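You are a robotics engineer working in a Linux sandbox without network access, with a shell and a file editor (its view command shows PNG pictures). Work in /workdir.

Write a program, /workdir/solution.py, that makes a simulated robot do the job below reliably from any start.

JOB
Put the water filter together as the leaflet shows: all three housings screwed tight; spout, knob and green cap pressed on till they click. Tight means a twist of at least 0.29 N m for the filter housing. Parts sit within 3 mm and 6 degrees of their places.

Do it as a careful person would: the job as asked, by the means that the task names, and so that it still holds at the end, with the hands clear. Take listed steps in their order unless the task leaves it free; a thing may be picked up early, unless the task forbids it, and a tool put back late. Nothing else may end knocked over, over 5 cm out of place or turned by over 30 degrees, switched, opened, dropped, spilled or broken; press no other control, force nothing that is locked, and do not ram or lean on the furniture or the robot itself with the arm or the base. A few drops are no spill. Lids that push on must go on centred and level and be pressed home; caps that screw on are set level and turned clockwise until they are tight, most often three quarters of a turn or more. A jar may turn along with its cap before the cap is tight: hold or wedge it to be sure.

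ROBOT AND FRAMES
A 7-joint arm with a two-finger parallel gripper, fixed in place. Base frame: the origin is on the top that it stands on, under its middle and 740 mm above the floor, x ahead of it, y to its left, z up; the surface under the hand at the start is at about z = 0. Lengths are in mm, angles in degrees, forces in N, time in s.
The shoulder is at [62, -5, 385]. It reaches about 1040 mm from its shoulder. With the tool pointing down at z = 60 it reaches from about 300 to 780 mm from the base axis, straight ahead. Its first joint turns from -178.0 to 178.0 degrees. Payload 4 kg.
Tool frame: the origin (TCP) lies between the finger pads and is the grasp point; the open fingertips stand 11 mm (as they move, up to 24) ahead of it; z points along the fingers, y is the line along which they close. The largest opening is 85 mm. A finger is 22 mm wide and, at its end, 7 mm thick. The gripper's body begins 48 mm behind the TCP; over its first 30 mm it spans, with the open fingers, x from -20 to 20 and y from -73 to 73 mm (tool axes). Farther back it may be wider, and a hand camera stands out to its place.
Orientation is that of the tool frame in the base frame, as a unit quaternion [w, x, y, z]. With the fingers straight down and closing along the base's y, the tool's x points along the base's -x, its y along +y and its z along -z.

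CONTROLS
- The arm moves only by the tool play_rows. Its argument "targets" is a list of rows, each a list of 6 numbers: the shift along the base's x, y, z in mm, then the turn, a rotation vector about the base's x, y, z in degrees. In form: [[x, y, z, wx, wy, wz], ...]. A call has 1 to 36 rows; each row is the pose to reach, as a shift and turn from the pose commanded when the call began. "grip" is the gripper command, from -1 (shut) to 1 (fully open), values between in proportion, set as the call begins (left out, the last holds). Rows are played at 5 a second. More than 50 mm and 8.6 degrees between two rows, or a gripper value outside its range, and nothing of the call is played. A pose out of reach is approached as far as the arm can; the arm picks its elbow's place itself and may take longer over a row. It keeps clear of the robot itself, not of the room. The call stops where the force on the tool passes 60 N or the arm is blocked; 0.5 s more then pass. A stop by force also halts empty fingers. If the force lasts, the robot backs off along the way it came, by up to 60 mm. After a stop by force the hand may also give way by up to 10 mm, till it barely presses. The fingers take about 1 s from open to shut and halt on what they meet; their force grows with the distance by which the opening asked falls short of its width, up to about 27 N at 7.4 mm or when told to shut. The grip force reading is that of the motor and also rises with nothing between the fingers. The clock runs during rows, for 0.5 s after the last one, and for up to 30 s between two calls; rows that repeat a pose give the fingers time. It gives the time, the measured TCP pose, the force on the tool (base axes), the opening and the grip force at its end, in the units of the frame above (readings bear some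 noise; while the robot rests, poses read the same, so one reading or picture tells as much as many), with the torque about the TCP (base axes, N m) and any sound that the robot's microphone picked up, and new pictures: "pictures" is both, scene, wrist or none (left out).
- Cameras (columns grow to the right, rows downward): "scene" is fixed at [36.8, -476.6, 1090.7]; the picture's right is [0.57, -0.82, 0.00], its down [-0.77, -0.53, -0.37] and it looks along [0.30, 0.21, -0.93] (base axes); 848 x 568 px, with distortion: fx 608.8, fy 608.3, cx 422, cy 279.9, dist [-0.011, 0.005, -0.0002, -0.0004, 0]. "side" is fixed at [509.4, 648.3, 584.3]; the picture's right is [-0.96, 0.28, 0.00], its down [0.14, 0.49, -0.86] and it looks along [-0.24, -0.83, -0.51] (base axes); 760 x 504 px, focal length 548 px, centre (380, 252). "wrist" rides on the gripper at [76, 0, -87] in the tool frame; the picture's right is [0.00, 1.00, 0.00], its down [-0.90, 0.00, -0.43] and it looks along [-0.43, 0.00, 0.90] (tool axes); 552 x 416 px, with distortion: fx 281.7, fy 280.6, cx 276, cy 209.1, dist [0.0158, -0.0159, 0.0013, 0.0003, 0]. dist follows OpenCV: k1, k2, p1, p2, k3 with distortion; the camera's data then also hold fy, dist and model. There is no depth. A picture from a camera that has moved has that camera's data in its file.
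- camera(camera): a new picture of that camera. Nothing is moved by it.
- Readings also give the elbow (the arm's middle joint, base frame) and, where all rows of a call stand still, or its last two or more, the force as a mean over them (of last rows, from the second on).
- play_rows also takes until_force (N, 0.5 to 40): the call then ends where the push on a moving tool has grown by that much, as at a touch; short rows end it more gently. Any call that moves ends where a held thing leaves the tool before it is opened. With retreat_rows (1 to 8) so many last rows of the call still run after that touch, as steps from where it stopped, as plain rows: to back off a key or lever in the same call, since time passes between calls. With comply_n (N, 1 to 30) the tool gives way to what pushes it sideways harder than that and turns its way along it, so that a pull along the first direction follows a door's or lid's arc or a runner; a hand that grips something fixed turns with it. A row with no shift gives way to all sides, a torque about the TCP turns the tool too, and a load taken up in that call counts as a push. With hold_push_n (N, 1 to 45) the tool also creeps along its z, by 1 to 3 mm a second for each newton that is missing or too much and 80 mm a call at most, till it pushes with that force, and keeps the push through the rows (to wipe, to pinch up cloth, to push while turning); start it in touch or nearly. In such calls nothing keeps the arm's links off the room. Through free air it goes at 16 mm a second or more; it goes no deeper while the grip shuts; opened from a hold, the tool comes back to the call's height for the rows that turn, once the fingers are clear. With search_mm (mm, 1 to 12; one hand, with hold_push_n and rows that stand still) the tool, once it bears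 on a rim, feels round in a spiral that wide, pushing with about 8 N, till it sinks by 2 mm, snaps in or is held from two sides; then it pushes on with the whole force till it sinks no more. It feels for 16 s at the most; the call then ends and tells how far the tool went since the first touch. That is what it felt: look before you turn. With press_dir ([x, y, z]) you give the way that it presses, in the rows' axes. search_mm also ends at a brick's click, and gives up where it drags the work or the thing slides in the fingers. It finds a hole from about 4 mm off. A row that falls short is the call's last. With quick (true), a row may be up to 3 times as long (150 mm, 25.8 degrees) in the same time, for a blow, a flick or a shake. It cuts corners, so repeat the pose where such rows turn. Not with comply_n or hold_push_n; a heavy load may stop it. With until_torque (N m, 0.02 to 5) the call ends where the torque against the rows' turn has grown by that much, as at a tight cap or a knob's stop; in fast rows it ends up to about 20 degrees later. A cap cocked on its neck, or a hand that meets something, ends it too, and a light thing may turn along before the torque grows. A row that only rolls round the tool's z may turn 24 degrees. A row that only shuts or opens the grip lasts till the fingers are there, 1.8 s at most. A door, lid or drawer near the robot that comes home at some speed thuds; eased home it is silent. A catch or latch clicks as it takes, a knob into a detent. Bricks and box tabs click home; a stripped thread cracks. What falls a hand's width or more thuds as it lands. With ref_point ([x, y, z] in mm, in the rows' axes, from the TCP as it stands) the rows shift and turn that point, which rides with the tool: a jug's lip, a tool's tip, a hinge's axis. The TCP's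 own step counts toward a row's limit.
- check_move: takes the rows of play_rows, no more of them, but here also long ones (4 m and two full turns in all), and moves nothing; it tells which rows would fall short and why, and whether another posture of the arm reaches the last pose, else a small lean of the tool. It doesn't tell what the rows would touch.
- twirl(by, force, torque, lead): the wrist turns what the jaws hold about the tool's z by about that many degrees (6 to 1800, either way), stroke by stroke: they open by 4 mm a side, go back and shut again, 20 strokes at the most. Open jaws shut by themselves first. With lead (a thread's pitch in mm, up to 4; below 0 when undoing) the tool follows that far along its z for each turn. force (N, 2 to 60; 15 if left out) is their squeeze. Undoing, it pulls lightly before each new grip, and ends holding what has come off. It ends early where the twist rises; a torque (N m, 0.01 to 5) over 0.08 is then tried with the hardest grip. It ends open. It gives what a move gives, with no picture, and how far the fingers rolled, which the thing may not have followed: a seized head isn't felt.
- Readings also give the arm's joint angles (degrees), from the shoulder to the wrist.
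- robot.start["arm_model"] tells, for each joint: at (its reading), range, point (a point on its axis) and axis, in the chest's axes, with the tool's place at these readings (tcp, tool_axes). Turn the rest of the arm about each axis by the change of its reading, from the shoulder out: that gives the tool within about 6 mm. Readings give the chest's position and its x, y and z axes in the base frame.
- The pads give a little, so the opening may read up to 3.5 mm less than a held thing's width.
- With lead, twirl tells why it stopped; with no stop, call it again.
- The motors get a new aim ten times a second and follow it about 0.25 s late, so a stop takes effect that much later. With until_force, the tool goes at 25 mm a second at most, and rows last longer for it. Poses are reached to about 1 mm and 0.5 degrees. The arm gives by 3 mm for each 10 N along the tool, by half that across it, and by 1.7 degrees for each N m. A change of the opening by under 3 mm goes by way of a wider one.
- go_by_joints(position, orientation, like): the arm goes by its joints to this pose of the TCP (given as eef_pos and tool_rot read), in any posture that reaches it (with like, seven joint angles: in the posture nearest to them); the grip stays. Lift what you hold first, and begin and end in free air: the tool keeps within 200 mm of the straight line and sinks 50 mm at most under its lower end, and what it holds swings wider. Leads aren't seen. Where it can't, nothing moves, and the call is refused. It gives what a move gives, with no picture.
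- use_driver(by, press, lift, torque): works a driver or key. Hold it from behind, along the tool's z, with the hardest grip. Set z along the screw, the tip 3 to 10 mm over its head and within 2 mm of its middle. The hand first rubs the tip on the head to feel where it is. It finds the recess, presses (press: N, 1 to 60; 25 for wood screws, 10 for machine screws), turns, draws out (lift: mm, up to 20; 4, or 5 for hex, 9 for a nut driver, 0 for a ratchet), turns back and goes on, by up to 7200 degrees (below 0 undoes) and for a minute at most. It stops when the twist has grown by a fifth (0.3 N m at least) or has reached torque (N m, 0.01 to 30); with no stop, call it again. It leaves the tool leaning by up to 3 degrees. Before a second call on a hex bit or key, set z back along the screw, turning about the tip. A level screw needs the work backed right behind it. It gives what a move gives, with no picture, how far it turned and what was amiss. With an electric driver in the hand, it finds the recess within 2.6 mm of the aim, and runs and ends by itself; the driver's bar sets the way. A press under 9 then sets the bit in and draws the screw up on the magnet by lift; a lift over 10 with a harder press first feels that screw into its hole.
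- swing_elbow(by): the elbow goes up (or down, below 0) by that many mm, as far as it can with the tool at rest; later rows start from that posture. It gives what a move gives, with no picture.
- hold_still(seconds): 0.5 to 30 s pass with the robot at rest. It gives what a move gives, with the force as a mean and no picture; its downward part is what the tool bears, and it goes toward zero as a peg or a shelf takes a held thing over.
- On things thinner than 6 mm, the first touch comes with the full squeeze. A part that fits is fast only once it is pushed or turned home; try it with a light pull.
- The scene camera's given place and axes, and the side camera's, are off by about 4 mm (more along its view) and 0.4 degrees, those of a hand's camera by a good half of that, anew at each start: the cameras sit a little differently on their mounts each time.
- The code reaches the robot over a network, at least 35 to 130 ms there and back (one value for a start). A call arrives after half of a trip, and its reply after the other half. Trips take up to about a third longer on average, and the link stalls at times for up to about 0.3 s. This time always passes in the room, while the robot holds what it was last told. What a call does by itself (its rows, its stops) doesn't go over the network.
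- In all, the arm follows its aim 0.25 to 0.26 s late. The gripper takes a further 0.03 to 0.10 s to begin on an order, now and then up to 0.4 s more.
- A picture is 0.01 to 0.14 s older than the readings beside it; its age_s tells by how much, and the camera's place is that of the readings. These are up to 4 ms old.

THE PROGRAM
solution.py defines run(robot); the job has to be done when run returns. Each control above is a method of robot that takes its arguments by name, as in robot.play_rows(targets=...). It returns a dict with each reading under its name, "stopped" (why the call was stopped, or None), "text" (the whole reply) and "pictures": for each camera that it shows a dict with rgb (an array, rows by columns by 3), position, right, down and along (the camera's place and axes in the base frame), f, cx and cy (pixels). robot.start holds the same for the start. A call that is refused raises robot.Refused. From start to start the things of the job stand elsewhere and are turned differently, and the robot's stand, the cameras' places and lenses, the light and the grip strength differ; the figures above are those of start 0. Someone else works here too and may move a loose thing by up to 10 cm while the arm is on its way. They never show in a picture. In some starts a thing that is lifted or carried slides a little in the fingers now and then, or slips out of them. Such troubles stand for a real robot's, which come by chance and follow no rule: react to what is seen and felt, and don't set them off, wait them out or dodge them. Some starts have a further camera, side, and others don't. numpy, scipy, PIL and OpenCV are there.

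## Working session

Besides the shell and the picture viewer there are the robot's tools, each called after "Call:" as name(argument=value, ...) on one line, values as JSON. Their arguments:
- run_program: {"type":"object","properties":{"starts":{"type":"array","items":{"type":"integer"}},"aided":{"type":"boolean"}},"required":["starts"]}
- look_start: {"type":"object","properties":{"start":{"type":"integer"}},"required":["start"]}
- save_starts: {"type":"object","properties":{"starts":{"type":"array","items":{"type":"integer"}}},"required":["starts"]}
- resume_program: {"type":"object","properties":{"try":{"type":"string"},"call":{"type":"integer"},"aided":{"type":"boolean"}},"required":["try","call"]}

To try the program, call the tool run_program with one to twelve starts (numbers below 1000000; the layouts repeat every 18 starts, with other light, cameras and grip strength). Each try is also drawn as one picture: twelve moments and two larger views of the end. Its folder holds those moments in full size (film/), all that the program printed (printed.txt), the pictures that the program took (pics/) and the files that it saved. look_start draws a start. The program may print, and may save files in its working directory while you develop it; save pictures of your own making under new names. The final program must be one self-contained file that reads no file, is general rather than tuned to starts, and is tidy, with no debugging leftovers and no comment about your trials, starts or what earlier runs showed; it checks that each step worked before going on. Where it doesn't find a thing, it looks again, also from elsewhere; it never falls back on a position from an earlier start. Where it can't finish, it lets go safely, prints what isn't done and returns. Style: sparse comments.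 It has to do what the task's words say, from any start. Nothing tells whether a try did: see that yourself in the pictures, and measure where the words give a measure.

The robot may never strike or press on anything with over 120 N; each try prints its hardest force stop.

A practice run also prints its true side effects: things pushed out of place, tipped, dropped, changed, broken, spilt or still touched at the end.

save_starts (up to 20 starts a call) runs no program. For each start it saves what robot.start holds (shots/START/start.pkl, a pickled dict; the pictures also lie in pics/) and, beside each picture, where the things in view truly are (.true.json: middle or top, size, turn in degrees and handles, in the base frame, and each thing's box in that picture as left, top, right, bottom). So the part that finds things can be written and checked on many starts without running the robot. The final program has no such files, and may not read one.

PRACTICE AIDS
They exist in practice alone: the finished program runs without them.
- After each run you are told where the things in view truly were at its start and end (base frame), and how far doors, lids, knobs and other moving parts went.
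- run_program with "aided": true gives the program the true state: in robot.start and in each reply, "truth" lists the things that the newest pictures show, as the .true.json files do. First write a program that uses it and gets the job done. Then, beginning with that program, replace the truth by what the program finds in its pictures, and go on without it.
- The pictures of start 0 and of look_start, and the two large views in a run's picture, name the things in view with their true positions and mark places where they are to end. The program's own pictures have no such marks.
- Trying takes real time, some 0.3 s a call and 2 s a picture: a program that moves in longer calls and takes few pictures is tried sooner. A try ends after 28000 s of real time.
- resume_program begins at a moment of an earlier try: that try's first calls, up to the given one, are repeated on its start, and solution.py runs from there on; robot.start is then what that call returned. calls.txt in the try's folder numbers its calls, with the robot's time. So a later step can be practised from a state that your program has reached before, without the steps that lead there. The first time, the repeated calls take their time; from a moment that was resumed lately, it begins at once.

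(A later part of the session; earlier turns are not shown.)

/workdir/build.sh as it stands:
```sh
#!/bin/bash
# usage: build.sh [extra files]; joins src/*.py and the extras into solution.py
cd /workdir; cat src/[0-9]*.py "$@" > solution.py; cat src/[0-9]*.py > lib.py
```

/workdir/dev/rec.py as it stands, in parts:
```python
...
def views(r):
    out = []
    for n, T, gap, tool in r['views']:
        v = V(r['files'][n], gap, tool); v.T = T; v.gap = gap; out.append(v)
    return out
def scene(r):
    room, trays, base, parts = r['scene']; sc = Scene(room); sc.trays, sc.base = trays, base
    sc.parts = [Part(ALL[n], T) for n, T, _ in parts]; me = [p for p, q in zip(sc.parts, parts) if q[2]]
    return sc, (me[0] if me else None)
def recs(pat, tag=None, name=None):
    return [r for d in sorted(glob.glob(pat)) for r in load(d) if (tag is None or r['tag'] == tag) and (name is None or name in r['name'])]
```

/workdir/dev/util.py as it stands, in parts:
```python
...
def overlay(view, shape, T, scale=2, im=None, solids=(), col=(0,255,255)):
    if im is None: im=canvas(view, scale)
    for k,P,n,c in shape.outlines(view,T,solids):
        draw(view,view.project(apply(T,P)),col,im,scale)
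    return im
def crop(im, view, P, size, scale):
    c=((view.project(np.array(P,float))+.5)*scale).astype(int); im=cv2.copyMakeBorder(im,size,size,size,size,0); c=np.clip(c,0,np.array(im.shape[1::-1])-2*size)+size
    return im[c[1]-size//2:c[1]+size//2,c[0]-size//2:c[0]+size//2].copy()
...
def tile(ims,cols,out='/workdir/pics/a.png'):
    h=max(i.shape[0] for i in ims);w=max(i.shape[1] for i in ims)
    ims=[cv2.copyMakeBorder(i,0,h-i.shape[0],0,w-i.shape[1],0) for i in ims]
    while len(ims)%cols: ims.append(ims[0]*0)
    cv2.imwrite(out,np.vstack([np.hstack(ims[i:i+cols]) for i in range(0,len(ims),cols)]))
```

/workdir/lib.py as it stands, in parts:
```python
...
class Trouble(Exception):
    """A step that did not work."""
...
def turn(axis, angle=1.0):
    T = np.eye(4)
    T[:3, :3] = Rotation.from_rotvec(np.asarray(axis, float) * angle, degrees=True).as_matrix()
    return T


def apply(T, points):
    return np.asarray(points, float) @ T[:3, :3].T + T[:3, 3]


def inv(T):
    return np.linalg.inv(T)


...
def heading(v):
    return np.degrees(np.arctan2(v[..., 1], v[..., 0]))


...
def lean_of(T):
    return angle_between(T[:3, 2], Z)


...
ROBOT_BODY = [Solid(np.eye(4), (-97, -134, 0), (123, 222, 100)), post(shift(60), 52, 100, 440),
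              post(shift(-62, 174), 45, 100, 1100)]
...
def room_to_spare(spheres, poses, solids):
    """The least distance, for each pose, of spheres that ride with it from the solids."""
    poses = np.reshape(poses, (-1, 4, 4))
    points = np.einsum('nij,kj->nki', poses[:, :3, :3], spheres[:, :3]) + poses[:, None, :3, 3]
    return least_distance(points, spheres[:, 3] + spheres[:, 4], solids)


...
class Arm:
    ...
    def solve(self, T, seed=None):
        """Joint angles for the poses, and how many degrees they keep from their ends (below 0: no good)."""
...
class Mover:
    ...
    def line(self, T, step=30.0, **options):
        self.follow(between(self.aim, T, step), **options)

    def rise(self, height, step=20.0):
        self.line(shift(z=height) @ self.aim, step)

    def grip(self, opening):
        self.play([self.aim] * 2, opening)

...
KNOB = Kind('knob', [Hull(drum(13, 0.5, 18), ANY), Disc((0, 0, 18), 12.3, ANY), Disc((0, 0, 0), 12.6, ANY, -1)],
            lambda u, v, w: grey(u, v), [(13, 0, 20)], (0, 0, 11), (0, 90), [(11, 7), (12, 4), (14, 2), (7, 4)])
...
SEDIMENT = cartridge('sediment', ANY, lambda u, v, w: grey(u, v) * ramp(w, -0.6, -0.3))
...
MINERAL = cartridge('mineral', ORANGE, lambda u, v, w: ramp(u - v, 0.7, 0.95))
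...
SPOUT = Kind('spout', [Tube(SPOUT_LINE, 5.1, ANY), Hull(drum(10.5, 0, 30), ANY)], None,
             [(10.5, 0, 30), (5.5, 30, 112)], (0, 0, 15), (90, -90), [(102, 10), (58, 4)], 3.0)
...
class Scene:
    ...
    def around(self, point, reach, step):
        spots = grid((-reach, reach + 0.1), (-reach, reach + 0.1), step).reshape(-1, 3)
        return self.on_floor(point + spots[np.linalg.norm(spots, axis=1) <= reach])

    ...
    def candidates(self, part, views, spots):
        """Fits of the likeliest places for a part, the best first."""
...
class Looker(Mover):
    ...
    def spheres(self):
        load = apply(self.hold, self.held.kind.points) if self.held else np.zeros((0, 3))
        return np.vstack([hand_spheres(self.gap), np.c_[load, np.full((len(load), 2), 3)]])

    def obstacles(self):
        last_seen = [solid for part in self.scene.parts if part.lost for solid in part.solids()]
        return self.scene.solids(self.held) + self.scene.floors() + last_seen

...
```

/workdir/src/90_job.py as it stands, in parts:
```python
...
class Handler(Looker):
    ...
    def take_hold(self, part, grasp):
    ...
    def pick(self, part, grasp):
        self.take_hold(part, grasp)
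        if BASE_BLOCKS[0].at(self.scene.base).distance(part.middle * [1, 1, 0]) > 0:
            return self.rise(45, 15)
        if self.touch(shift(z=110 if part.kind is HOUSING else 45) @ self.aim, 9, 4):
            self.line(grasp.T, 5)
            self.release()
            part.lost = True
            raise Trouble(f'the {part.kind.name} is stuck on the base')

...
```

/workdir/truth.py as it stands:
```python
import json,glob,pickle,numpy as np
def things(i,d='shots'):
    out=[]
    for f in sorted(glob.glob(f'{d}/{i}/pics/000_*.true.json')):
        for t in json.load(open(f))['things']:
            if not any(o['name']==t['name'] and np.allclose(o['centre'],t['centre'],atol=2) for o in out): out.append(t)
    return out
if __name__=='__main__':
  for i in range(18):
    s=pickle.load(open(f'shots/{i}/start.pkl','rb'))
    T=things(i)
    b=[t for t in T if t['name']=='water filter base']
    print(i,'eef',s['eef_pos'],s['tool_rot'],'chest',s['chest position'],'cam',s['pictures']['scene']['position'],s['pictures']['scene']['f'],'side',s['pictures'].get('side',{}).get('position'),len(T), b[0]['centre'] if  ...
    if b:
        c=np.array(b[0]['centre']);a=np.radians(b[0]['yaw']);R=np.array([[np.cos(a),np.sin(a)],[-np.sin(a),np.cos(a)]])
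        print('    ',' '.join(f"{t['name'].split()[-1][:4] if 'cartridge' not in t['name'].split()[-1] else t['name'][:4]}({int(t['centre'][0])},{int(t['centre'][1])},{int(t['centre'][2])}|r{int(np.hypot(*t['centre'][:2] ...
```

```bash
cd /workdir && grep -n "def press\|swivels\|4 \* (kind is RING)" src/*.py && python3 - <<'E'
from dev.ed import *
J='src/90_job.py'
sub(J,"""                self.take_hold(part, grasp)
                self.sounds.clear()
""","""                self.take_hold(part, grasp)
                if part.kind is SPOUT:
                    self.line(part.T @ turn(Z, -heading(off[:3, 0])) @ inv(self.hold), 8)
                self.sounds.clear()
""")
E
cat > dev/drop2.py <<'E'

class Test(Dev):
    dropped = set()
    which = (KNOB, SEDIMENT, MINERAL, SPOUT)
    def insert(s, seat):
        if seat.kind in s.which and seat.kind not in s.dropped:
            s.dropped.add(seat.kind); rng = np.random.default_rng(int(s.reply['clock'] * 10))
            s.rise(rng.uniform(5, 40))
            T = s.aim @ turn(Y, rng.choice([-1, 1]) * rng.uniform(10, 30))
            q, spare = s.arm.solve(T, s.joints)
            if spare[0] > 0 and room_to_spare(s.spheres(), T, s.obstacles() + ROBOT_BODY)[0] > 3: s.line(T)
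            print('   DROP', s.robot.n, np.round(s.pose[:3, 3]), 'lean', round(lean_of(s.pose @ s.hold)))
            s.grip(85); s.grip(0)
            raise Trouble('test drop')
        return super().insert(seat)
E
./build.sh dev/hook.py dev/drop2.py; python3 -c "import solution"
```

```text
src/70_scene.py:199:                good[near] &= solid.distance(marks[near]) > -4 * (kind is RING)
src/80_look.py:174:        swivels = range(0, 360, 12) if kind is SPOUT and lean_of(part.T) < 45 else [0]
src/80_look.py:176:                for T in [*perches, *(part.T @ turn(Z, yaw) for yaw in swivels)]]
src/90_job.py:279:    def press(self, seat, T, force):
src/90_job.py:296:    def press_on(self, seat, T):
src/90_job.py:343:            T, view = self.carry(seat.goals(scene.base), seat.entry + 20, 4 * (kind is RING))
src/90_job.py:346:                T, view = self.carry(seat.goals(scene.base), seat.entry + 20, 4 * (kind is RING))
```

Call:
run_program(starts=[1813,1814,1818,1820], aided=true)

```text
start 1813: the program ran to its end; ended at 1213 s after 491 calls; force stops 0; side effects: none; picture: runs/026_start1813/film.png
truly, at the start (base frame, mm): water filter base middle [318.0, -116.0, 29.0], turned -130.0 degrees; sealing ring middle [562.0, 252.0, 14.0], turned -135.0 degrees; sediment cartridge middle [714.0, -47.0, 46.0], turned -90.0 degrees; cartridge stopper middle [661.0, 81.0, 12.0], turned 104.0 degrees; sealing ring middle [505.0, 195.0, 14.0], turned -135.0 degrees; carbon cartridge middle [565.0, 1.0, 50.0], turned -109.0 degrees; cartridge stopper middle [498.0, 432.0, 8.0], turned -119.0 degrees; sealing ring middle [448.0, 137.0, 14.0], turned -135.0 degrees; mineral cartridge middle [410.0, 85.0, 46.0], turned 52.0 degrees;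 cartridge stopper middle [520.0, -118.0, 8.0], turned -66.0 degrees; filter housing middle [-118.0, -391.0, 60.0], turned -64.0 degrees; filter housing middle [-146.0, -247.0, 60.0], turned -60.0 degrees; filter housing middle [311.0, -550.0, 60.0], turned 165.0 degrees; filter spout middle [106.0, -325.0, 74.0], turned -135.0 degrees; flow knob middle [69.0, -447.0, 14.0], turned -143.0 degrees; vent cap middle [115.0, -236.0, 11.0], turned 133.0 degrees
truly, at the end (base frame, mm): water filter base middle [318.0, -116.0, 29.0], turned -130.0 degrees; sealing ring middle [281.0, -168.0, 42.0], turned -30.0 degrees; sediment cartridge middle [391.0, -35.0, 86.0], turned -167.0 degrees; cartridge stopper middle [661.0, 81.0, 12.0], turned 104.0 degrees; sealing ring middle [336.0, -102.0, 42.0], turned -90.0 degrees; carbon cartridge middle [336.0, -101.0, 86.0], turned -81.0 degrees; cartridge stopper middle [498.0, 432.0, 8.0], turned -119.0 degrees; sealing ring middle [390.0, -35.0, 42.0], turned -151.0 degrees; mineral cartridge middle [403.0, 52.0, 41.0], turned 20.0 degrees; cartridge stopper middle [520.0, -118.0, 8.0], turned -66.0 degrees; filter housing middle [-118.0, -391.0, 60.0], turned -64.0 degrees; filter housing middle [-146.0, -247.0, 60.0], turned -60.0 degrees; filter housing middle [311.0, -550.0, 60.0], turned 165.0 degrees; filter spout middle [105.0, -326.0, 73.0], turned -135.0 degrees; flow knob middle [206.0, -181.0, 51.0], turned 174.0 degrees; vent cap middle [319.0, -32.0, 47.0], turned -140.0 degrees
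Giving up, as the mineral cartridge was not found. Not fitted: mineral cartridge, stopper, stopper, stopper, housing, housing, housing, spout 489 calls; 5 troubles

start 1814: the simulator could not run this start; take another

start 1818: the program ran to its end; ended at 3094 s after 1055 calls; force stops 0; side effects: none; picture: runs/026_start1818/film.png
truly, at the start (base frame, mm): water filter base middle [327.0, -219.0, 29.0], turned -87.0 degrees; sealing ring middle [219.0, 226.0, 14.0], turned -90.0 degrees; sediment cartridge middle [332.0, 239.0, 50.0], turned -139.0 degrees; cartridge stopper middle [461.0, 6.0, 9.0], turned 11.0 degrees; sealing ring middle [219.0, 145.0, 14.0], turned -90.0 degrees; carbon cartridge middle [122.0, -190.0, 46.0], turned 59.0 degrees; cartridge stopper middle [308.0, 92.0, 12.0], turned -107.0 degrees; sealing ring middle [219.0, 64.0, 14.0], turned -90.0 degrees; mineral cartridge middle [402.0, 61.0, 50.0], turned 126.0 degrees; cartridge stopper middle [519.0, 61.0, 8.0], turned -2.0 degrees; filter housing middle [308.0, -598.0, 64.0], turned -24.0 degrees; filter housing middle [527.0, -487.0, 60.0], turned 166.0 degrees; filter housing middle [398.0, -596.0, 64.0], turned 167.0 degrees; filter spout middle [305.0, -505.0, 74.0], turned -90.0 degrees; flow knob middle [403.0, -691.0, 10.0], turned 132.0 degrees; vent cap middle [187.0, -577.0, 11.0], turned -133.0 degrees
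truly, at the end (base frame, mm): water filter base middle [323.0, -219.0, 29.0], turned -87.0 degrees; sealing ring middle [326.0, -196.0, 42.0], turned -119.0 degrees; sediment cartridge middle [322.0, -110.0, 86.0], turned -27.0 degrees; cartridge stopper middle [331.0, -283.0, 133.0], turned -13.0 degrees; sealing ring middle [323.0, -111.0, 42.0], turned -22.0 degrees; carbon cartridge middle [327.0, -197.0, 86.0], turned 63.0 degrees; cartridge stopper middle [327.0, -197.0, 133.0], turned -144.0 degrees; sealing ring middle [332.0, -282.0, 42.0], turned -125.0 degrees; mineral cartridge middle [331.0, -282.0, 86.0], turned 48.0 degrees; cartridge stopper middle [322.0, -111.0, 133.0], turned -79.0 degrees; filter housing middle [331.0, -283.0, 103.0], turned -42.0 degrees; filter housing middle [322.0, -111.0, 103.0], turned 95.0 degrees; filter housing middle [327.0, -197.0, 103.0], turned -106.0 degrees; filter spout middle [244.0, -489.0, 13.0], turned 148.0 degrees; flow knob middle [284.0, -343.0, 51.0], turned -165.0 degrees; vent cap middle [267.0, -157.0, 47.0], turned -103.0 degrees
Giving up, as the spout could not be fitted. Not fitted: spout 1053 calls; 15 troubles

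start 1820: the program ran to its end; ended at 1079 s after 391 calls; force stops 0; side effects: none; picture: runs/026_start1820/film.png
truly, at the start (base frame, mm): water filter base middle [322.0, 131.0, 29.0], turned -95.0 degrees; sealing ring middle [219.0, 576.0, 14.0], turned -90.0 degrees; sediment cartridge middle [519.0, 492.0, 46.0], turned -57.0 degrees; cartridge stopper middle [540.0, 420.0, 8.0], turned -16.0 degrees; sealing ring middle [219.0, 495.0, 14.0], turned -90.0 degrees; carbon cartridge middle [404.0, 501.0, 50.0], turned -132.0 degrees; cartridge stopper middle [455.0, 215.0, 8.0], turned 155.0 degrees; sealing ring middle [219.0, 414.0, 14.0], turned -90.0 degrees; mineral cartridge middle [406.0, 589.0, 50.0], turned 123.0 degrees; cartridge stopper middle [70.0, 610.0, 8.0], turned -160.0 degrees; filter housing middle [372.0, -178.0, 64.0], turned 8.0 degrees; filter housing middle [540.0, -116.0, 60.0], turned -126.0 degrees; filter housing middle [383.0, -98.0, 64.0], turned -91.0 degrees; filter spout middle [305.0, -155.0, 74.0], turned -90.0 degrees; flow knob middle [257.0, -175.0, 14.0], turned -123.0 degrees; vent cap middle [252.0, -231.0, 11.0], turned -124.0 degrees
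truly, at the end (base frame, mm): water filter base middle [322.0, 131.0, 29.0], turned -96.0 degrees; sealing ring middle [320.0, 67.0, 42.0], turned 143.0 degrees; sediment cartridge middle [535.0, 403.0, 19.0], turned 6.0 degrees; cartridge stopper middle [597.0, 399.0, 9.0], turned 6.0 degrees; sealing ring middle [328.0, 152.0, 42.0], turned -25.0 degrees; carbon cartridge middle [404.0, 501.0, 50.0], turned -132.0 degrees; cartridge stopper middle [455.0, 215.0, 8.0], turned 155.0 degrees; sealing ring middle [337.0, 239.0, 42.0], turned -94.0 degrees; mineral cartridge middle [406.0, 589.0, 50.0], turned 123.0 degrees; cartridge stopper middle [70.0, 610.0, 8.0], turned -160.0 degrees; filter housing middle [372.0, -178.0, 64.0], turned 8.0 degrees; filter housing middle [540.0, -116.0, 60.0], turned -126.0 degrees; filter housing middle [383.0, -98.0, 64.0], turned -91.0 degrees; filter spout middle [305.0, -155.0, 74.0], turned -90.0 degrees; flow knob middle [265.0, 14.0, 51.0], turned 39.0 degrees; vent cap middle [275.0, 201.0, 47.0], turned -9.0 degrees
Giving up, as the sediment cartridge could not be fitted. Not fitted: sediment cartridge, carbon cartridge, mineral cartridge, stopper, stopper, stopper, housing, housing, housing, spout 390 calls; 9 troubles
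```

```bash
cd /workdir && python3 -m dev.short runs/026_start1813 | grep -vE "^(VENT|RING|CARB)" | cut -c1-900; python3 -m dev.short runs/026_start1820 | grep -vE "^(VENT|RING|CARB)" | cut -c1-700
```

```text
== runs/026_start1813
 survey 97.6 mount [ 1.2 0.4 -0.2] [-0.12 -0.11 0.1] bias [ 0.7 -0.3 0.] missing [];
KNOB 78: inspect .72 w.63; hover .72; DROP 100 [ 67. -448. 85.] lean 24; ! test drop.;
KNOB 104: again .80 w.66 L0/180; inspect .80 w.71 L1/180; hole 0.42 0.95;
KNOB 123: MOVE knob from lean 179 to 90 cost 156; hover .77 L179/180; held .77 L90/90; low3 -0.4; inspect .59 w.53 L84/85; hole 0.58 0.00;
KNOB 156: MOVE knob from lean 84 to 0 cost 107; hover .85 L84/85; held .41; low3 0.4; inspect .77 w.65; hole 0.42 0.08;
KNOB 192: hover .72; held .77; ~ snap; low3 1.4; low17 1.3; seated .87;
SEDI 271: hover .85; DROP 283 [713. -46. 144.] lean 0; ! test drop.;
SEDI 287: again .86 w.66; inspect .93 w.77;
SEDI 310: hover .89; held .92; SLID [ 0.1 -0.2 -4.]; held .93; low3 0.8; low10 0.8; seated .84;
MINE 413: hover .91; DROP 426 [411. 85. 151.] lean 14; ! test drop.;
MINE 430: again .11 w.03 L0/54 e9.8; again .10 w.03 L0/54 e9.9; again .07 w.02 L0/54 e14.9; again .07 w.01 L0/54 e8.6; again .15 w.05 L0/54 e7.2; again .12 w.04 L0/54 e5.0; again .13 w.03 L0/54 e9.1; again .11 w.03 L0/54 e9.4; again .16 w.06 L0/54 e5.0; again .24 w.06 L0/54 e420.5; again .14 w.05 L0/54 e5.8; again .11 w.04 L0/54 e7.2; again .15 w.05 L0/54 e5.0; again .13 w.04 L0/54 e6.3; again .14 w.04 L0/54 e8.1; again .10 w.03 L0/54 e7.4; Giving up, as the mineral cartridge was not found. Not fitted: mineral cartridge, stopper, stopper, stopper, h;
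== runs/026_start1820
 survey 61.7 mount [-0.5 1.7 -0.8] [ 0.19 -0.28 -0.07] bias [ 0.7 0.3 -0.1] missing [];
KNOB 44: inspect .52 w.44; hover .76; DROP 69 [ 250. -179. 93.] lean 15; ! test drop.;
KNOB 73: again .78 w.59 e2.1; inspect .83 w.77; hole 0.42 0.00;
KNOB 95: hover .76; held .60 e2.3; ~ snap; low3 0.; low17 0.; seated .92;
SEDI 178: hover .93; DROP 191 [518. 492. 150.] lean 13; ! test drop.;
SEDI 195: DOUBT stopper; again .00 w.88 L89/88; inspect .95 w.89 L88/88;
SEDI 219: again .86 w.78 L40/40; inspect .87 w.83 L40/40;
SEDI 247: ! the sediment cartridge is out of reach.;
SEDI 248: again .97 w.83 L89/88; inspect .94 w.87 L88/88;
SEDI 268: ! the sediment cartridge is out of reach.;
SEDI 269: again .97 w.83 L88/88; inspect .94 w.88 L88/88;
SEDI 291: ! the sediment cartridge is out of reach.;
SEDI 292: again .96 w.82 L88/88; inspect .94 w.87 L88/88;
SEDI 314: ! the sediment cartridge is out of reach.;
SEDI 315: again .95 w.82 L88/88; inspect .94 w.87 L88/88;
SEDI 337: ! the sediment cartridge is out of reach.;
SEDI 338: again .97 w.84 L89/88; inspect .95 w.89 L88/88;
SEDI 360: ! the sediment cartridge is out of reach.;
SEDI 361: again .97 w.83 L88/88; inspect .94 w.87 L88/88;
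SEDI 383: ! the sediment cartridge is out of reach.; Giving up, as the sediment cartridge could not be fitted. Not fitted: sediment cartridge, carbon cartridge, mi;
```

```bash
cd /workdir && python3 -m dev.short runs/026_start1818 | grep -vE "^(VENT|RING|CARB|STOP|HOUS)" | cut -c1-600
```

```text
== runs/026_start1818
 survey 66.4 mount [ 1.8 -2.5 3.8] [ 0.09 -0.19 -0.18] bias [ 0.5 -0.5 0.] missing [];
KNOB 42: inspect .58 w.51; hover .75; DROP 75 [ 400. -688. 108.] lean 0; ~None thud; ! test drop.;
KNOB 79: again .92 w.83; inspect .50 w.44; hole 0.42 0.00;
KNOB 106: hover .73; held .66; ~ snap; low3 0.6; low17 0.5; seated .82;
SEDI 288: hover .77; DROP 299 [333. 239. 158.] lean 13; ! test drop.;
SEDI 303: again .96 w.87 L90/90; inspect .80 w.72 L90/90;
SEDI 323: MOVE sediment cartridge from lean 90 to 90 cost 16; hover .93 L90/90; held .72 L88/90; SLID [ 0.1 -1. -2.7]; held .77 L92/92; low3 1.1; inspect .81 w.73 L90/90;
SEDI 348: MOVE sediment cartridge from lean 90 to 0 cost 104; hover .93 L90/90 e2.2; held .93; low3 1.7; inspect .60 w.51;
SEDI 385: hover .79; held .49 e21.7; low3 23.7; held .56 e21.9; held .64 e4.0; SLID [ 0.3 -0.3 -19.]; held .89 e2.6; SLID [-0.4 0.2 -2.3]; held .93; low3 2.5; low10 2.3; seated .91;
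MINE 436: hover .99; DROP 447 [402. 61. 158.] lean 19; ! test drop.;
MINE 451: again .97 w.88; inspect .70 w.67;
MINE 470: hover .94; held .87; low3 0.4; low10 0.4; seated .93;
SPOU 699: inspect .74 w.62; hover .81; DROP 717 [ 306. -478. 195.] lean 3; ! test drop.;
SPOU 721: inspect .22 w.10 L2/93 e84.6; again .85 w.70 L92/93 e2.3; inspect .72 w.61 L93/93;
SPOU 750: MOVE spout from lean 93 to 90 cost 25; hover .65 L93/93; held .89 L91/90; low3 19.8; inspect .31 w.20 L92/93 e18.5;
SPOU 771: inspect .26 w.12 L0/93 e58.9; again .76 w.63 L90/93 e4.9; inspect .64 w.54 L92/93;
SPOU 796: MOVE spout from lean 92 to 0 cost 118; hover .57 L92/93; held .75; SLID [2.9 1.3 1.5]; held .69; low3 23.2; felt: [-1.1 1.6 20.6]; ! the spout did not go onto its stand.; held .78 e4.6; SLID [1. 0.1 1.]; held .85 e4.4; SLID [1.6 1.5 0.9]; held .86 e4.7; low3 23.4; ~sank; felt: [ 4.9 -1.9 1.5] stop; inspect .39 w.28 e5.8;
SPOU 837: inspect .45 w.35 e5.2;
SPOU 846: hover .56 e5.4; held .51 L2/7 e6.2; low3 3.3; low17 1.7; held .65 L6/7 e2.4; SLID [1.2 1.6 2.7]; held .58 e2.5; ~None thud; ~the held thing left the tool; ! a move ended early: the held thing left the tool.;
SPOU 875: inspect .18 w.07 L2/96 e405.2; again .57 w.50 L90/96 e5.2; inspect .42 w.37 L91/96 e4.1;
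SPOU 904: MOVE spout from lean 91 to 90 cost 33; hover .48 L91/96 e4.5; ! the spout slipped out of the fingers.; ~the held thing left the tool; ! a part slipped out of the fingers.;
SPOU 917: inspect .18 w.07 L2/93 e249.3; again .65 w.59 L91/93; inspect .81 w.75 L93/93;
SPOU 944: MOVE spout from lean 93 to 0 cost 116; hover .68 L93/93; held .41; SLID [ 6.7 -5.4 -4.1]; held .40 e2.3; low3 21.9; felt: [ 0.1 2.6 20.6]; ! the spout did not go onto its stand.; held .28 e2.7; low3 20.8; felt: [-3.5 -3.6 19.]; ! the spout did not go onto its stand.; held .23 e6.4; low3 19.4; ~sank; felt: [ 2.2 -4.5 -1.] stop; inspect .75 w.66;
SPOU 989: hover .79; ~the held thing left the tool; ! a move ended early: the held thing left the tool.;
SPOU 1000: inspect .22 w.10 L4/93 e60.2; again .69 w.51 L90/93; inspect .77 w.65 L93/93;
SPOU 1025: MOVE spout from lean 93 to 90 cost 25; hover .71 L93/93; held .86 L91/90; SLID [-0.6 -0.2 -0.7]; held .80 L90/89; low3 18.8; inspect .38 w.28 L92/93 e13.3; Giving up, as the spout could not be fitted. Not fitted: spout;
```

```bash
cd /workdir && f=runs/026_start1818; n=$(grep -n "^SPOUT 796" $f/log.txt | cut -d: -f1); sed -n "$n,\$p" $f/log.txt | grep -v "base base" | sed 's/stopped in row [0-9]*: the force on the tool changed.*got/force/; s/; the commanded.*one//; s/  */ /g' | cut -c1-150 | awk '/^SPOUT 904/{s=1} /^SPOUT 989/{s=0} /^SPOUT 1000/{exit} !s'; sed -n '990,1001p' $f/calls.txt | cut -c1-200; ls -la --time-style=full-iso runs/026_start18*/film.png runs/026_start1814 | head -20
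```

```text
SPOUT 796 2274.7
 796 2274.7 MOVE spout from lean 92 to 0 cost 118 gap 85.3 F [0.7 0.1 0.5] 
 hover spout [799] score 0.57 seen 0.6 p [ 0.6 -0.4 0. 0. 0. 0.9] lean 92 err [ 0.9 -1.3 -0.5] true tilt 93
 803 2292.5 shut gap 10.2 F [-2.7 2. 4.4] 
 held spout [809] score 0.75 seen 0.5 p [ 0.1 0.5 -2.3 -0.4 1.3 0. ] lean 1 same 0.55 err [1.1 1.7 1.3] true tilt 1
 809 2302.4 SLID [2.9 1.3 1.5] gap 10.2 F [-1.1 -0.1 0.5] 
 held spout [811] score 0.69 seen 0.5 p [-0. 0.2 0. 0.2 0.1 0. ] lean 0 same 0.68 err [0.7 1.5 1.6] true tilt 1
 813 2310.3 lowered 3: [ 0. 0. 23.2] gap 10.2 F [-0.6 0.1 0.4] stop
 814 2327.5 felt: [-1.1 1.6 20.6] gap 10.2 F [-0.5 -0.4 7.2] 
Trying again, as the spout did not go onto its stand.
 held spout [817] score 0.78 seen 0.5 p [-2.6 0.7 1.4 0.2 0.5 0. ] lean 3 same 0.54 err [4.6 3.6 1.3] true tilt 1
 817 2329.3 SLID [1. 0.1 1. ] gap 10.2 F [ 0. -0.4 -0.7] 
 held spout [819] score 0.85 seen 0.5 p [-1. 0.2 -0.4 0.5 -0.4 0. ] lean 3 same 0.72 err [4.4 3.6 2.2] true tilt 2
 819 2331.5 SLID [1.6 1.5 0.9] gap 10.2 F [ 0. -0.1 -0.6] 
 held spout [821] score 0.86 seen 0.5 p [0.6 0.1 0.4 0.3 1.3 0. ] lean 2 same 0.87 err [4.7 2.7 1.2] true tilt 5
 823 2339.8 lowered 3: [ 0.3 0. 23.4] gap 10.2 F [ 1.1 -0.2 1.2] stop
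 ~ 824 play_rows stopped in row 8: it sank and bears again, or is held from two sides 
 824 2355.4 felt: [ 4.9 -1.9 1.5] gap 10.2 F [-0.5 0.4 6.6] stop
 inspect spout [830, 833, 835, 837] score 0.39 seen 3.8 p [-1.1 3.5 -1.8 -2.5 1.4 2.8] lean 3 worth 0.28 err [ 3.8 -5.8 0.8] true tilt 5
SPOUT 837 2385.1
 inspect spout [840, 842, 844, 846] score 0.45 seen 3.6 p [ 2.3 1. 0.7 -0.4 1.5 7.5] lean 2 worth 0.35 err [ 5.2 -3.7 2.1] true tilt 5
SPOUT 846 2415.2
 hover spout [850] score 0.56 seen 1.0 p [ 0.2 -1.1 0. 0. 0. 0. ] lean 2 err [ 5.4 -4.9 2.1] true tilt 5
 854 2432.6 shut gap 10.2 F [-0.1 -0.2 0. ] 
 held spout [858] score 0.51 seen 0.6 p [-3.7 0.3 -0.4 0. -4.2 0. ] lean 2 same 0.42 err [-1. 6.2 2. ] true tilt 7
 860 2450.2 lowered 3: [0.7 0.2 3.3] gap 10.2 F [ 0.8 -0.2 0.2] stop
 861 2454.8 lowered 17: [ 0.6 -0.2 1.7] gap 10.2 F [-0.3 1.7 1.3] stop
 held spout [864] score 0.65 seen 0.6 p [-3.2 0.5 -1.9 -0.4 -2.8 0. ] lean 6 same 0.35 err [-0.6 2.4 2.3] true tilt 7
 864 2456.8 SLID [1.2 1.6 2.7] gap 10.2 F [ 0.3 0.1 -1.2] 
 held spout [866] score 0.58 seen 0.6 p [-0.4 0.2 0.1 -0. 0.2 0. ] lean 0 same 0.59 err [-0.7 2.5 1. ] true tilt 1
 ~ 872 go_by_joints None thud
 ~ 873 go_by_joints the held thing left the tool 
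Trying again, as a move ended early: the held thing left the tool.
SPOUT 875 2476.0
 inspect spout [878, 880, 882, 884] score 0.18 seen 3.9 p [1.5 0.8 3.4 0.2 0.3 0.6] lean 2 worth 0.07 err [ 405.2 -175.7 67. ] true tilt 96
 again spout [890, 895] score 0.57 seen 2.0 p [ 0.7 0.7 -1.5 2.6 -3.5 -1.2] lean 90 worth 0.50 err [ 5.2 -1.3 1.1] true tilt 96
 inspect spout [897, 900, 902, 904] score 0.42 seen 4.0 p [-1.5 0.8 -2.4 -0.3 -1.1 -1.3] lean 91 worth 0.37 err [ 4.1 -1.1 -1. ] true tilt 96
SPOUT 989 2884.6
 hover spout [992] score 0.79 seen 1.0 p [0.8 0.5 0. 0. 0. 0. ] lean 2 err [-0.3 1.4 -0.2] true tilt 2
 996 2902.0 shut gap 10.1 F [-0.2 0.2 0.2] 
 ~ 998 go_by_joints the held thing left the tool 
Trying again, as a move ended early: the held thing left the tool.
990 2889.7 s play_rows
991 2894.3 s go_by_joints
992 2894.3 s camera
993 2895.1 s play_rows
994 2898.1 s play_rows
995 2900.6 s play_rows
996 2902.0 s play_rows
997 2903.3 s play_rows
998 2904.2 s go_by_joints
999 2906.8 s hold_still
1000 2907.7 s play_rows
1001 2909.8 s play_rows
-rw-r--r-- 1 agent agent 1576833 1970-01-01 00:00:00.000000000 +0000 runs/026_start1813/film.png
-rw-r--r-- 1 agent agent 1497478 1970-01-01 00:00:00.000000000 +0000 runs/026_start1818/film.png
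-rw-r--r-- 1 agent agent 1541945 1970-01-01 00:00:00.000000000 +0000 runs/026_start1820/film.png

runs/026_start1814:
total 292
drwxr-xr-x  4 agent agent   4096 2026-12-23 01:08:39.386708513 +0000 .
drwxr-xr-x 78 agent agent   4096 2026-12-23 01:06:41.698703549 +0000 ..
drwxr-xr-x  2 agent agent  36864 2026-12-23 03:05:04.608660900 +0000 .link
-rw-r--r--  1 agent agent  17049 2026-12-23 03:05:03.923003109 +0000 log.txt
drwxr-xr-x  2 agent agent  12288 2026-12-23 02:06:06.628000171 +0000 pics
-rw-r--r--  1 agent agent      0 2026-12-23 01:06:41.008906823 +0000 printed.txt
-rw-r--r--  1 agent agent 122092 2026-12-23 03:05:03.932087556 +0000 records.pkl
-rw-r--r--  1 agent agent  87745 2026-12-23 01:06:40.459824290 +0000 solution.py
```

```bash
cd /workdir && python3 -m dev.short runs/026_start1814 | grep -vE "^(VENT|RING|CARB)" | cut -c1-420; tail -5 runs/026_start1814/log.txt | cut -c1-200; ls runs/026_start1814/pics | wc -l; ls -lt --time-style=full-iso runs/026_start1814/pics | head -4; ls -lt --time-style=full-iso runs/026_start1814/.link | head -4; df -h /workdir | tail -1; free -m; ps aux --sort=-%cpu | head -5 | cut -c1-200
```

```text
== runs/026_start1814
 survey 61.3 mount [-1.8 2.2 4.3] [-0.03 0.1 0.16] bias [ 0.2 -0.7 -0.] missing [];
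KNOB 39: inspect .68 w.58; hover .73; DROP 66 [365. -81. 93.] lean 0; ! test drop.;
KNOB 70: again .80 w.64; inspect .77 w.65; hole 0.42 0.03;
KNOB 97: hover .78; held .76; ~ snap; low3 0.9; low17 0.8; seated .86;
SEDI 178: hover .72; DROP 188 [386. 677. 158.] lean 0; ! test drop.;
SEDI 192: again .88 w.72; inspect .69 w.55;
SEDI 210: hover .80; NEIGHBOUR stopper; held .89; low3 -0.9; low10 -0.9; seated .94;
MINE 252: hover .91; DROP 267 [558. 681. 152.] lean 0; ! test drop.;
MINE 271: again .98 w.89; inspect .79 w.75;
MINE 290: hover .92; held .78 e2.3; low3 1.1; low10 1.; seated .80;
STOP 314: inspect .22 w.06 L1/41 e47.5; ! the stopper is not where it was.;
STOP 327: again .97 w.88 L0/40; inspect .86 w.77 L42/40;
STOP 345: inspect .95 w.91 L41/41; hover .96 L41/41; held .68; low3 0.5; low12 0.4; seated .92;
STOP 372: inspect .86 w.77 L43/40; hover .95 L43/40; held .50; low3 0.; low12 -0.3; seated .94;
STOP 404: inspect .77 w.74; hover .90; held .76; low3 0.7; low12 0.7; seated .00 e2.3;
HOUS 431: hover .59 e2.3; NEIGHBOUR spout; held .67; low4 -0.4; twirl: [326. 244.8 167.5] 720.0 q4 121.2; ~tq; twirl: [325.7 244.3 164.4] 362.0 q4 121.5 stop; seated .88;
HOUS 457: hover .52; NEIGHBOUR spout; held .61; low4 -1.3; twirl: [327. 329. 166.] 720.0 q4 110.3; ~tq; twirl: [327.1 329. 163.8] 349.0 q4 110.3 stop; seated .83;
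HOUS 484: hover .63; held .60; low4 -0.3; twirl: [326.8 415.2 166.9] 720.0 q4 96.6; ~tq; twirl: [326.9 414.9 166.4] 341.0 q4 95.9 stop; seated .80;
SPOU 518: inspect .86 w.72; hover .81 e2.2; DROP 537 [335. 36. 176.] lean 19; ! test drop.;
SPOU 541: inspect .18 w.07 L3/93 e103.5; again .90 w.73 L92/93; inspect .80 w.67 L93/93;
SPOU 569: MOVE spout from lean 93 to 90 cost 58; hover .77 L93/93; held .78 L91/90; low3 0.4; inspect .68 w.59 L93/93;
SPOU 591: MOVE spout from lean 93 to 0 cost 121; hover .82 L93/93; held .81; low3 21.; felt: [ 5.3 2.2 -0.]; inspect .41 w.28 e5.1;
SPOU 623: inspect .42 w.31 e6.6; again .35 w.20 L90/3 e73.5; again .40 w.20 L87/3 e66.0; again .33 w.19 L91/3 e89.8; again .41 w.19 L92/3 e70.7; again .69 w.54 L88/3 e201.3;
   again spout [640, 642] score 0.35 seen 1.9 p [ 0.9 -0.6 -0.1 -3.3  0.1  2. ] lean 90 worth 0.20  err [ 73.5  10.7 -57.1] true tilt 3
   again spout [640, 642] score 0.40 seen 1.7 p [ 0.4 -0.2  0.5  0.5  2.7  1.6] lean 87 worth 0.20  err [ 54.9  66.  -62. ] true tilt 3
   again spout [640, 642] score 0.33 seen 1.8 p [ 0.7  0.3  0.1 -1.3 -1.4 -0.1] lean 91 worth 0.19  err [-89.8  35.5 -57.9] true tilt 3
   again spout [640, 642] score 0.41 seen 1.7 p [ 0.  -2.4 -0.1  1.4  2.  -1.7] lean 92 worth 0.19  err [ 19.8  70.7 -62. ] true tilt 3
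   again spout [640, 642, 644, 646, 648, 650, 652, 654, 656, 658] score 0.69 seen 0.7 p [-0.2  1.3 -0.3 -2.  -0.4  4.4] lean 88 worth 0.54  err [178.3 201.3 -63.2] true tilt 3
322
total 44164
-rw-r--r-- 1 agent agent    272 1970-01-01 00:00:00.000000000 +0000 000_scene.json
-rw-r--r-- 1 agent agent 621660 1970-01-01 00:00:00.000000000 +0000 000_scene.png
-rw-r--r-- 1 agent agent    197 1970-01-01 00:00:00.000000000 +0000 000_side.json
total 5276
-rw-r--r-- 1 agent agent  367 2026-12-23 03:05:04.608660900 +0000 call659
-rw-r--r-- 1 agent agent   62 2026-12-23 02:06:05.446584486 +0000 call658
-rw-r--r-- 1 agent agent  371 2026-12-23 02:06:04.763684727 +0000 call657
/dev/vda        252G  3.2G   78G   4% /
               total        used        free      shared  buff/cache   available
Mem:            3984         325        3714          13         137        3658
Swap:              0           0           0
USER       PID %CPU %MEM    VSZ   RSS TTY      STAT START   TIME COMMAND
root         1  0.3  0.3  66296 13548 ?        S<Ll Dec22   1:47 /process_api --firecracker-init --addr 0.0.0.0:2024 --max-ws-buffer-size 32768 --block-local-connections --log-vsock-port 5002 --contro
root      6698  0.1  0.0      0     0 ?        I    03:05   0:00 [kdamond.0]
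root      5053  0.0  0.0      0     0 ?        I    Dec22   0:02 [kworker/0:2-virtio_vsock]
```

```bash
cd /workdir && cat dev/data.py | head -20; cat > /tmp/p1.py <<'E'
from dev.rec import *
import time, cProfile, pstats
R=recs('runs/026_start1818','again','spout')
r=R[0]; sc,me=scene(r); vs=views(r); me.upset=True
t=time.time(); pr=cProfile.Profile(); pr.enable()
f=sc.candidates(me,vs,sc.around(me.middle*[1,1,0],70,3)); pr.disable(); print(time.time()-t,[round(x.worth,2) for x in f])
pstats.Stats(pr).sort_stats('cumtime').print_stats(12)
E
PYTHONPATH=. python3 /tmp/p1.py | cut -c1-130 | tail -22
python3 - <<'E'
from dev.rec import *
R=[r for r in recs('runs/026_start1818','inspect','spout') if r['truth']['tilt']<20 and r['score']<.5]
ims=[]
for r in R[:2]:
    print(r['truth'], np.round(r['T'][:3,3],1), heading(r['T'][:3,0]))
    for v in views(r):
        ims.append(crop(overlay(v,SPOUT,r['T'],2),v,apply(r['T'],(25,0,70)),400,2))
tile(ims,4)
E
```

```text
from dev.util import *
from truth import things
import pickle, os
def runs(pat='runs/01[01]_start*'):
    out = []
    for d in sorted(glob.glob(pat), key=lambda d: int(d.split('start')[1])):
        s = int(d.split('start')[1]); T = things(s % 18)
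        log = json.load(open(d + '/log.json'))
        fs = [f for f in sorted(glob.glob(d + '/pics/*.png')) if not os.path.basename(f).startswith('000')]
        R = [t for t in T if t['name'] == 'sealing ring']
        F = shift(*np.mean([t['centre'][:2] for t in R], 0)) @ turn(Z, R[0]['yaw'] + 90)
        out.append(dict(dir=d, start=s, things=T, F=F, log=log, files=fs))
    return out
def key(t):
    return [k for k in ('vent', 'knob', 'stopper', 'sediment', 'carbon', 'mineral', 'housing', 'spout', 'ring', 'base') if k in t['name']][0]
def calibrated(pat='runs/01[01]_start*'):
    """runs with views (mount-corrected), base pose"""
    R = runs(pat)
    for r in R:
        t = [t for t in r['things'] if key(t) == 'base'][0]
{'name': 'filter spout', 'centre': [279.0, -456.0, 73.0], 'size': [77.0, 22.0, 141.0], 'yaw': 147.0, 'tilt': 5, 'foot_top_z': [-1.0, 146.0]} [ 304.9 -474.2    2.7] 157.16761211875288
{'name': 'filter spout', 'centre': [279.0, -456.0, 73.0], 'size': [77.0, 22.0, 141.0], 'yaw': 147.0, 'tilt': 5, 'foot_top_z': [-1.0, 146.0]} [ 304.3 -473.9    3.7] 145.34299842410115Traceback (most recent call last):
  File "/tmp/p1.py", line 1, in <module>
    from dev.rec import *
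  File "/workdir/dev/rec.py", line 1, in <module>
    from dev.data import *
  File "/workdir/dev/data.py", line 1, in <module>
    from dev.util import *
  File "/workdir/dev/util.py", line 2, in <module>
    from lib import *
  File "/workdir/lib.py", line 7, in <module>
    import cv2
ModuleNotFoundError: No module named 'cv2'
```

View /workdir/pics/a.png

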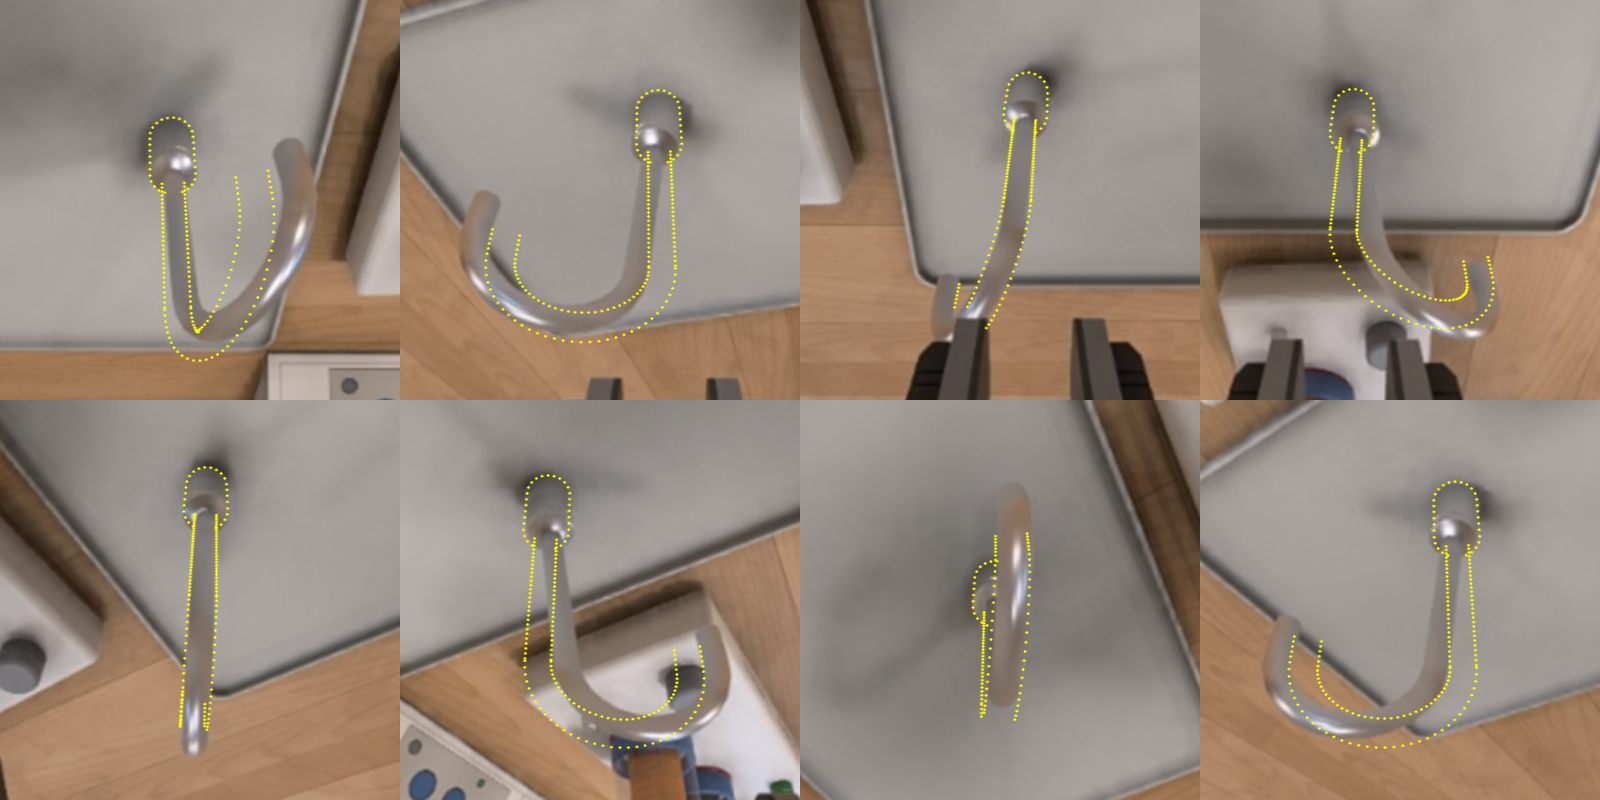

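```bash
cd /workdir && cp /tmp/p1.py dev/p1.py && python3 -m dev.p1 | cut -c1-130 | tail -22 | grep -v "^$"; python3 -m dev.p1 | head -1
```

```text
58.30408787727356 [np.float64(0.72), np.float64(0.59), np.float64(0.5), np.float64(0.49), np.float64(0.49), np.float64(0.32), np.f
         61144132 function calls (61144124 primitive calls) in 58.304 seconds
   Ordered by: cumulative time
   List reduced from 210 to 12 due to restriction <12>
   ncalls  tottime  percall  cumtime  percall filename:lineno(function)
        1    0.002    0.002   58.303   58.303 /workdir/lib.py:917(candidates)
        2    0.086    0.043   57.509   28.755 /workdir/lib.py:813(sweep)
     4772    0.881    0.000   54.520    0.011 /workdir/lib.py:566(likeness)
    28848    0.168    0.000   49.830    0.002 /workdir/lib.py:558(outlines)
    28752    4.472    0.000   47.517    0.002 /workdir/lib.py:468(sees)
  1528911   11.215    0.000   22.946    0.000 /workdir/lib.py:102(distance)
  5396235    9.020    0.000    9.020    0.000 {method 'reduce' of 'numpy.ufunc' objects}
   177282    3.159    0.000    5.521    0.000 /workdir/lib.py:109(hides)
  1739705    0.555    0.000    4.495    0.000 {method 'max' of 'numpy.ndarray' objects}
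56.58444356918335 [np.float64(0.72), np.float64(0.59), np.float64(0.5), np.float64(0.49), np.float64(0.49), np.float64(0.32), np.float64(0.3), np.float64(0.29), np.float64(0.24), np.float64(0.21), np.float64(0.21), np.float64(0.2)]
```

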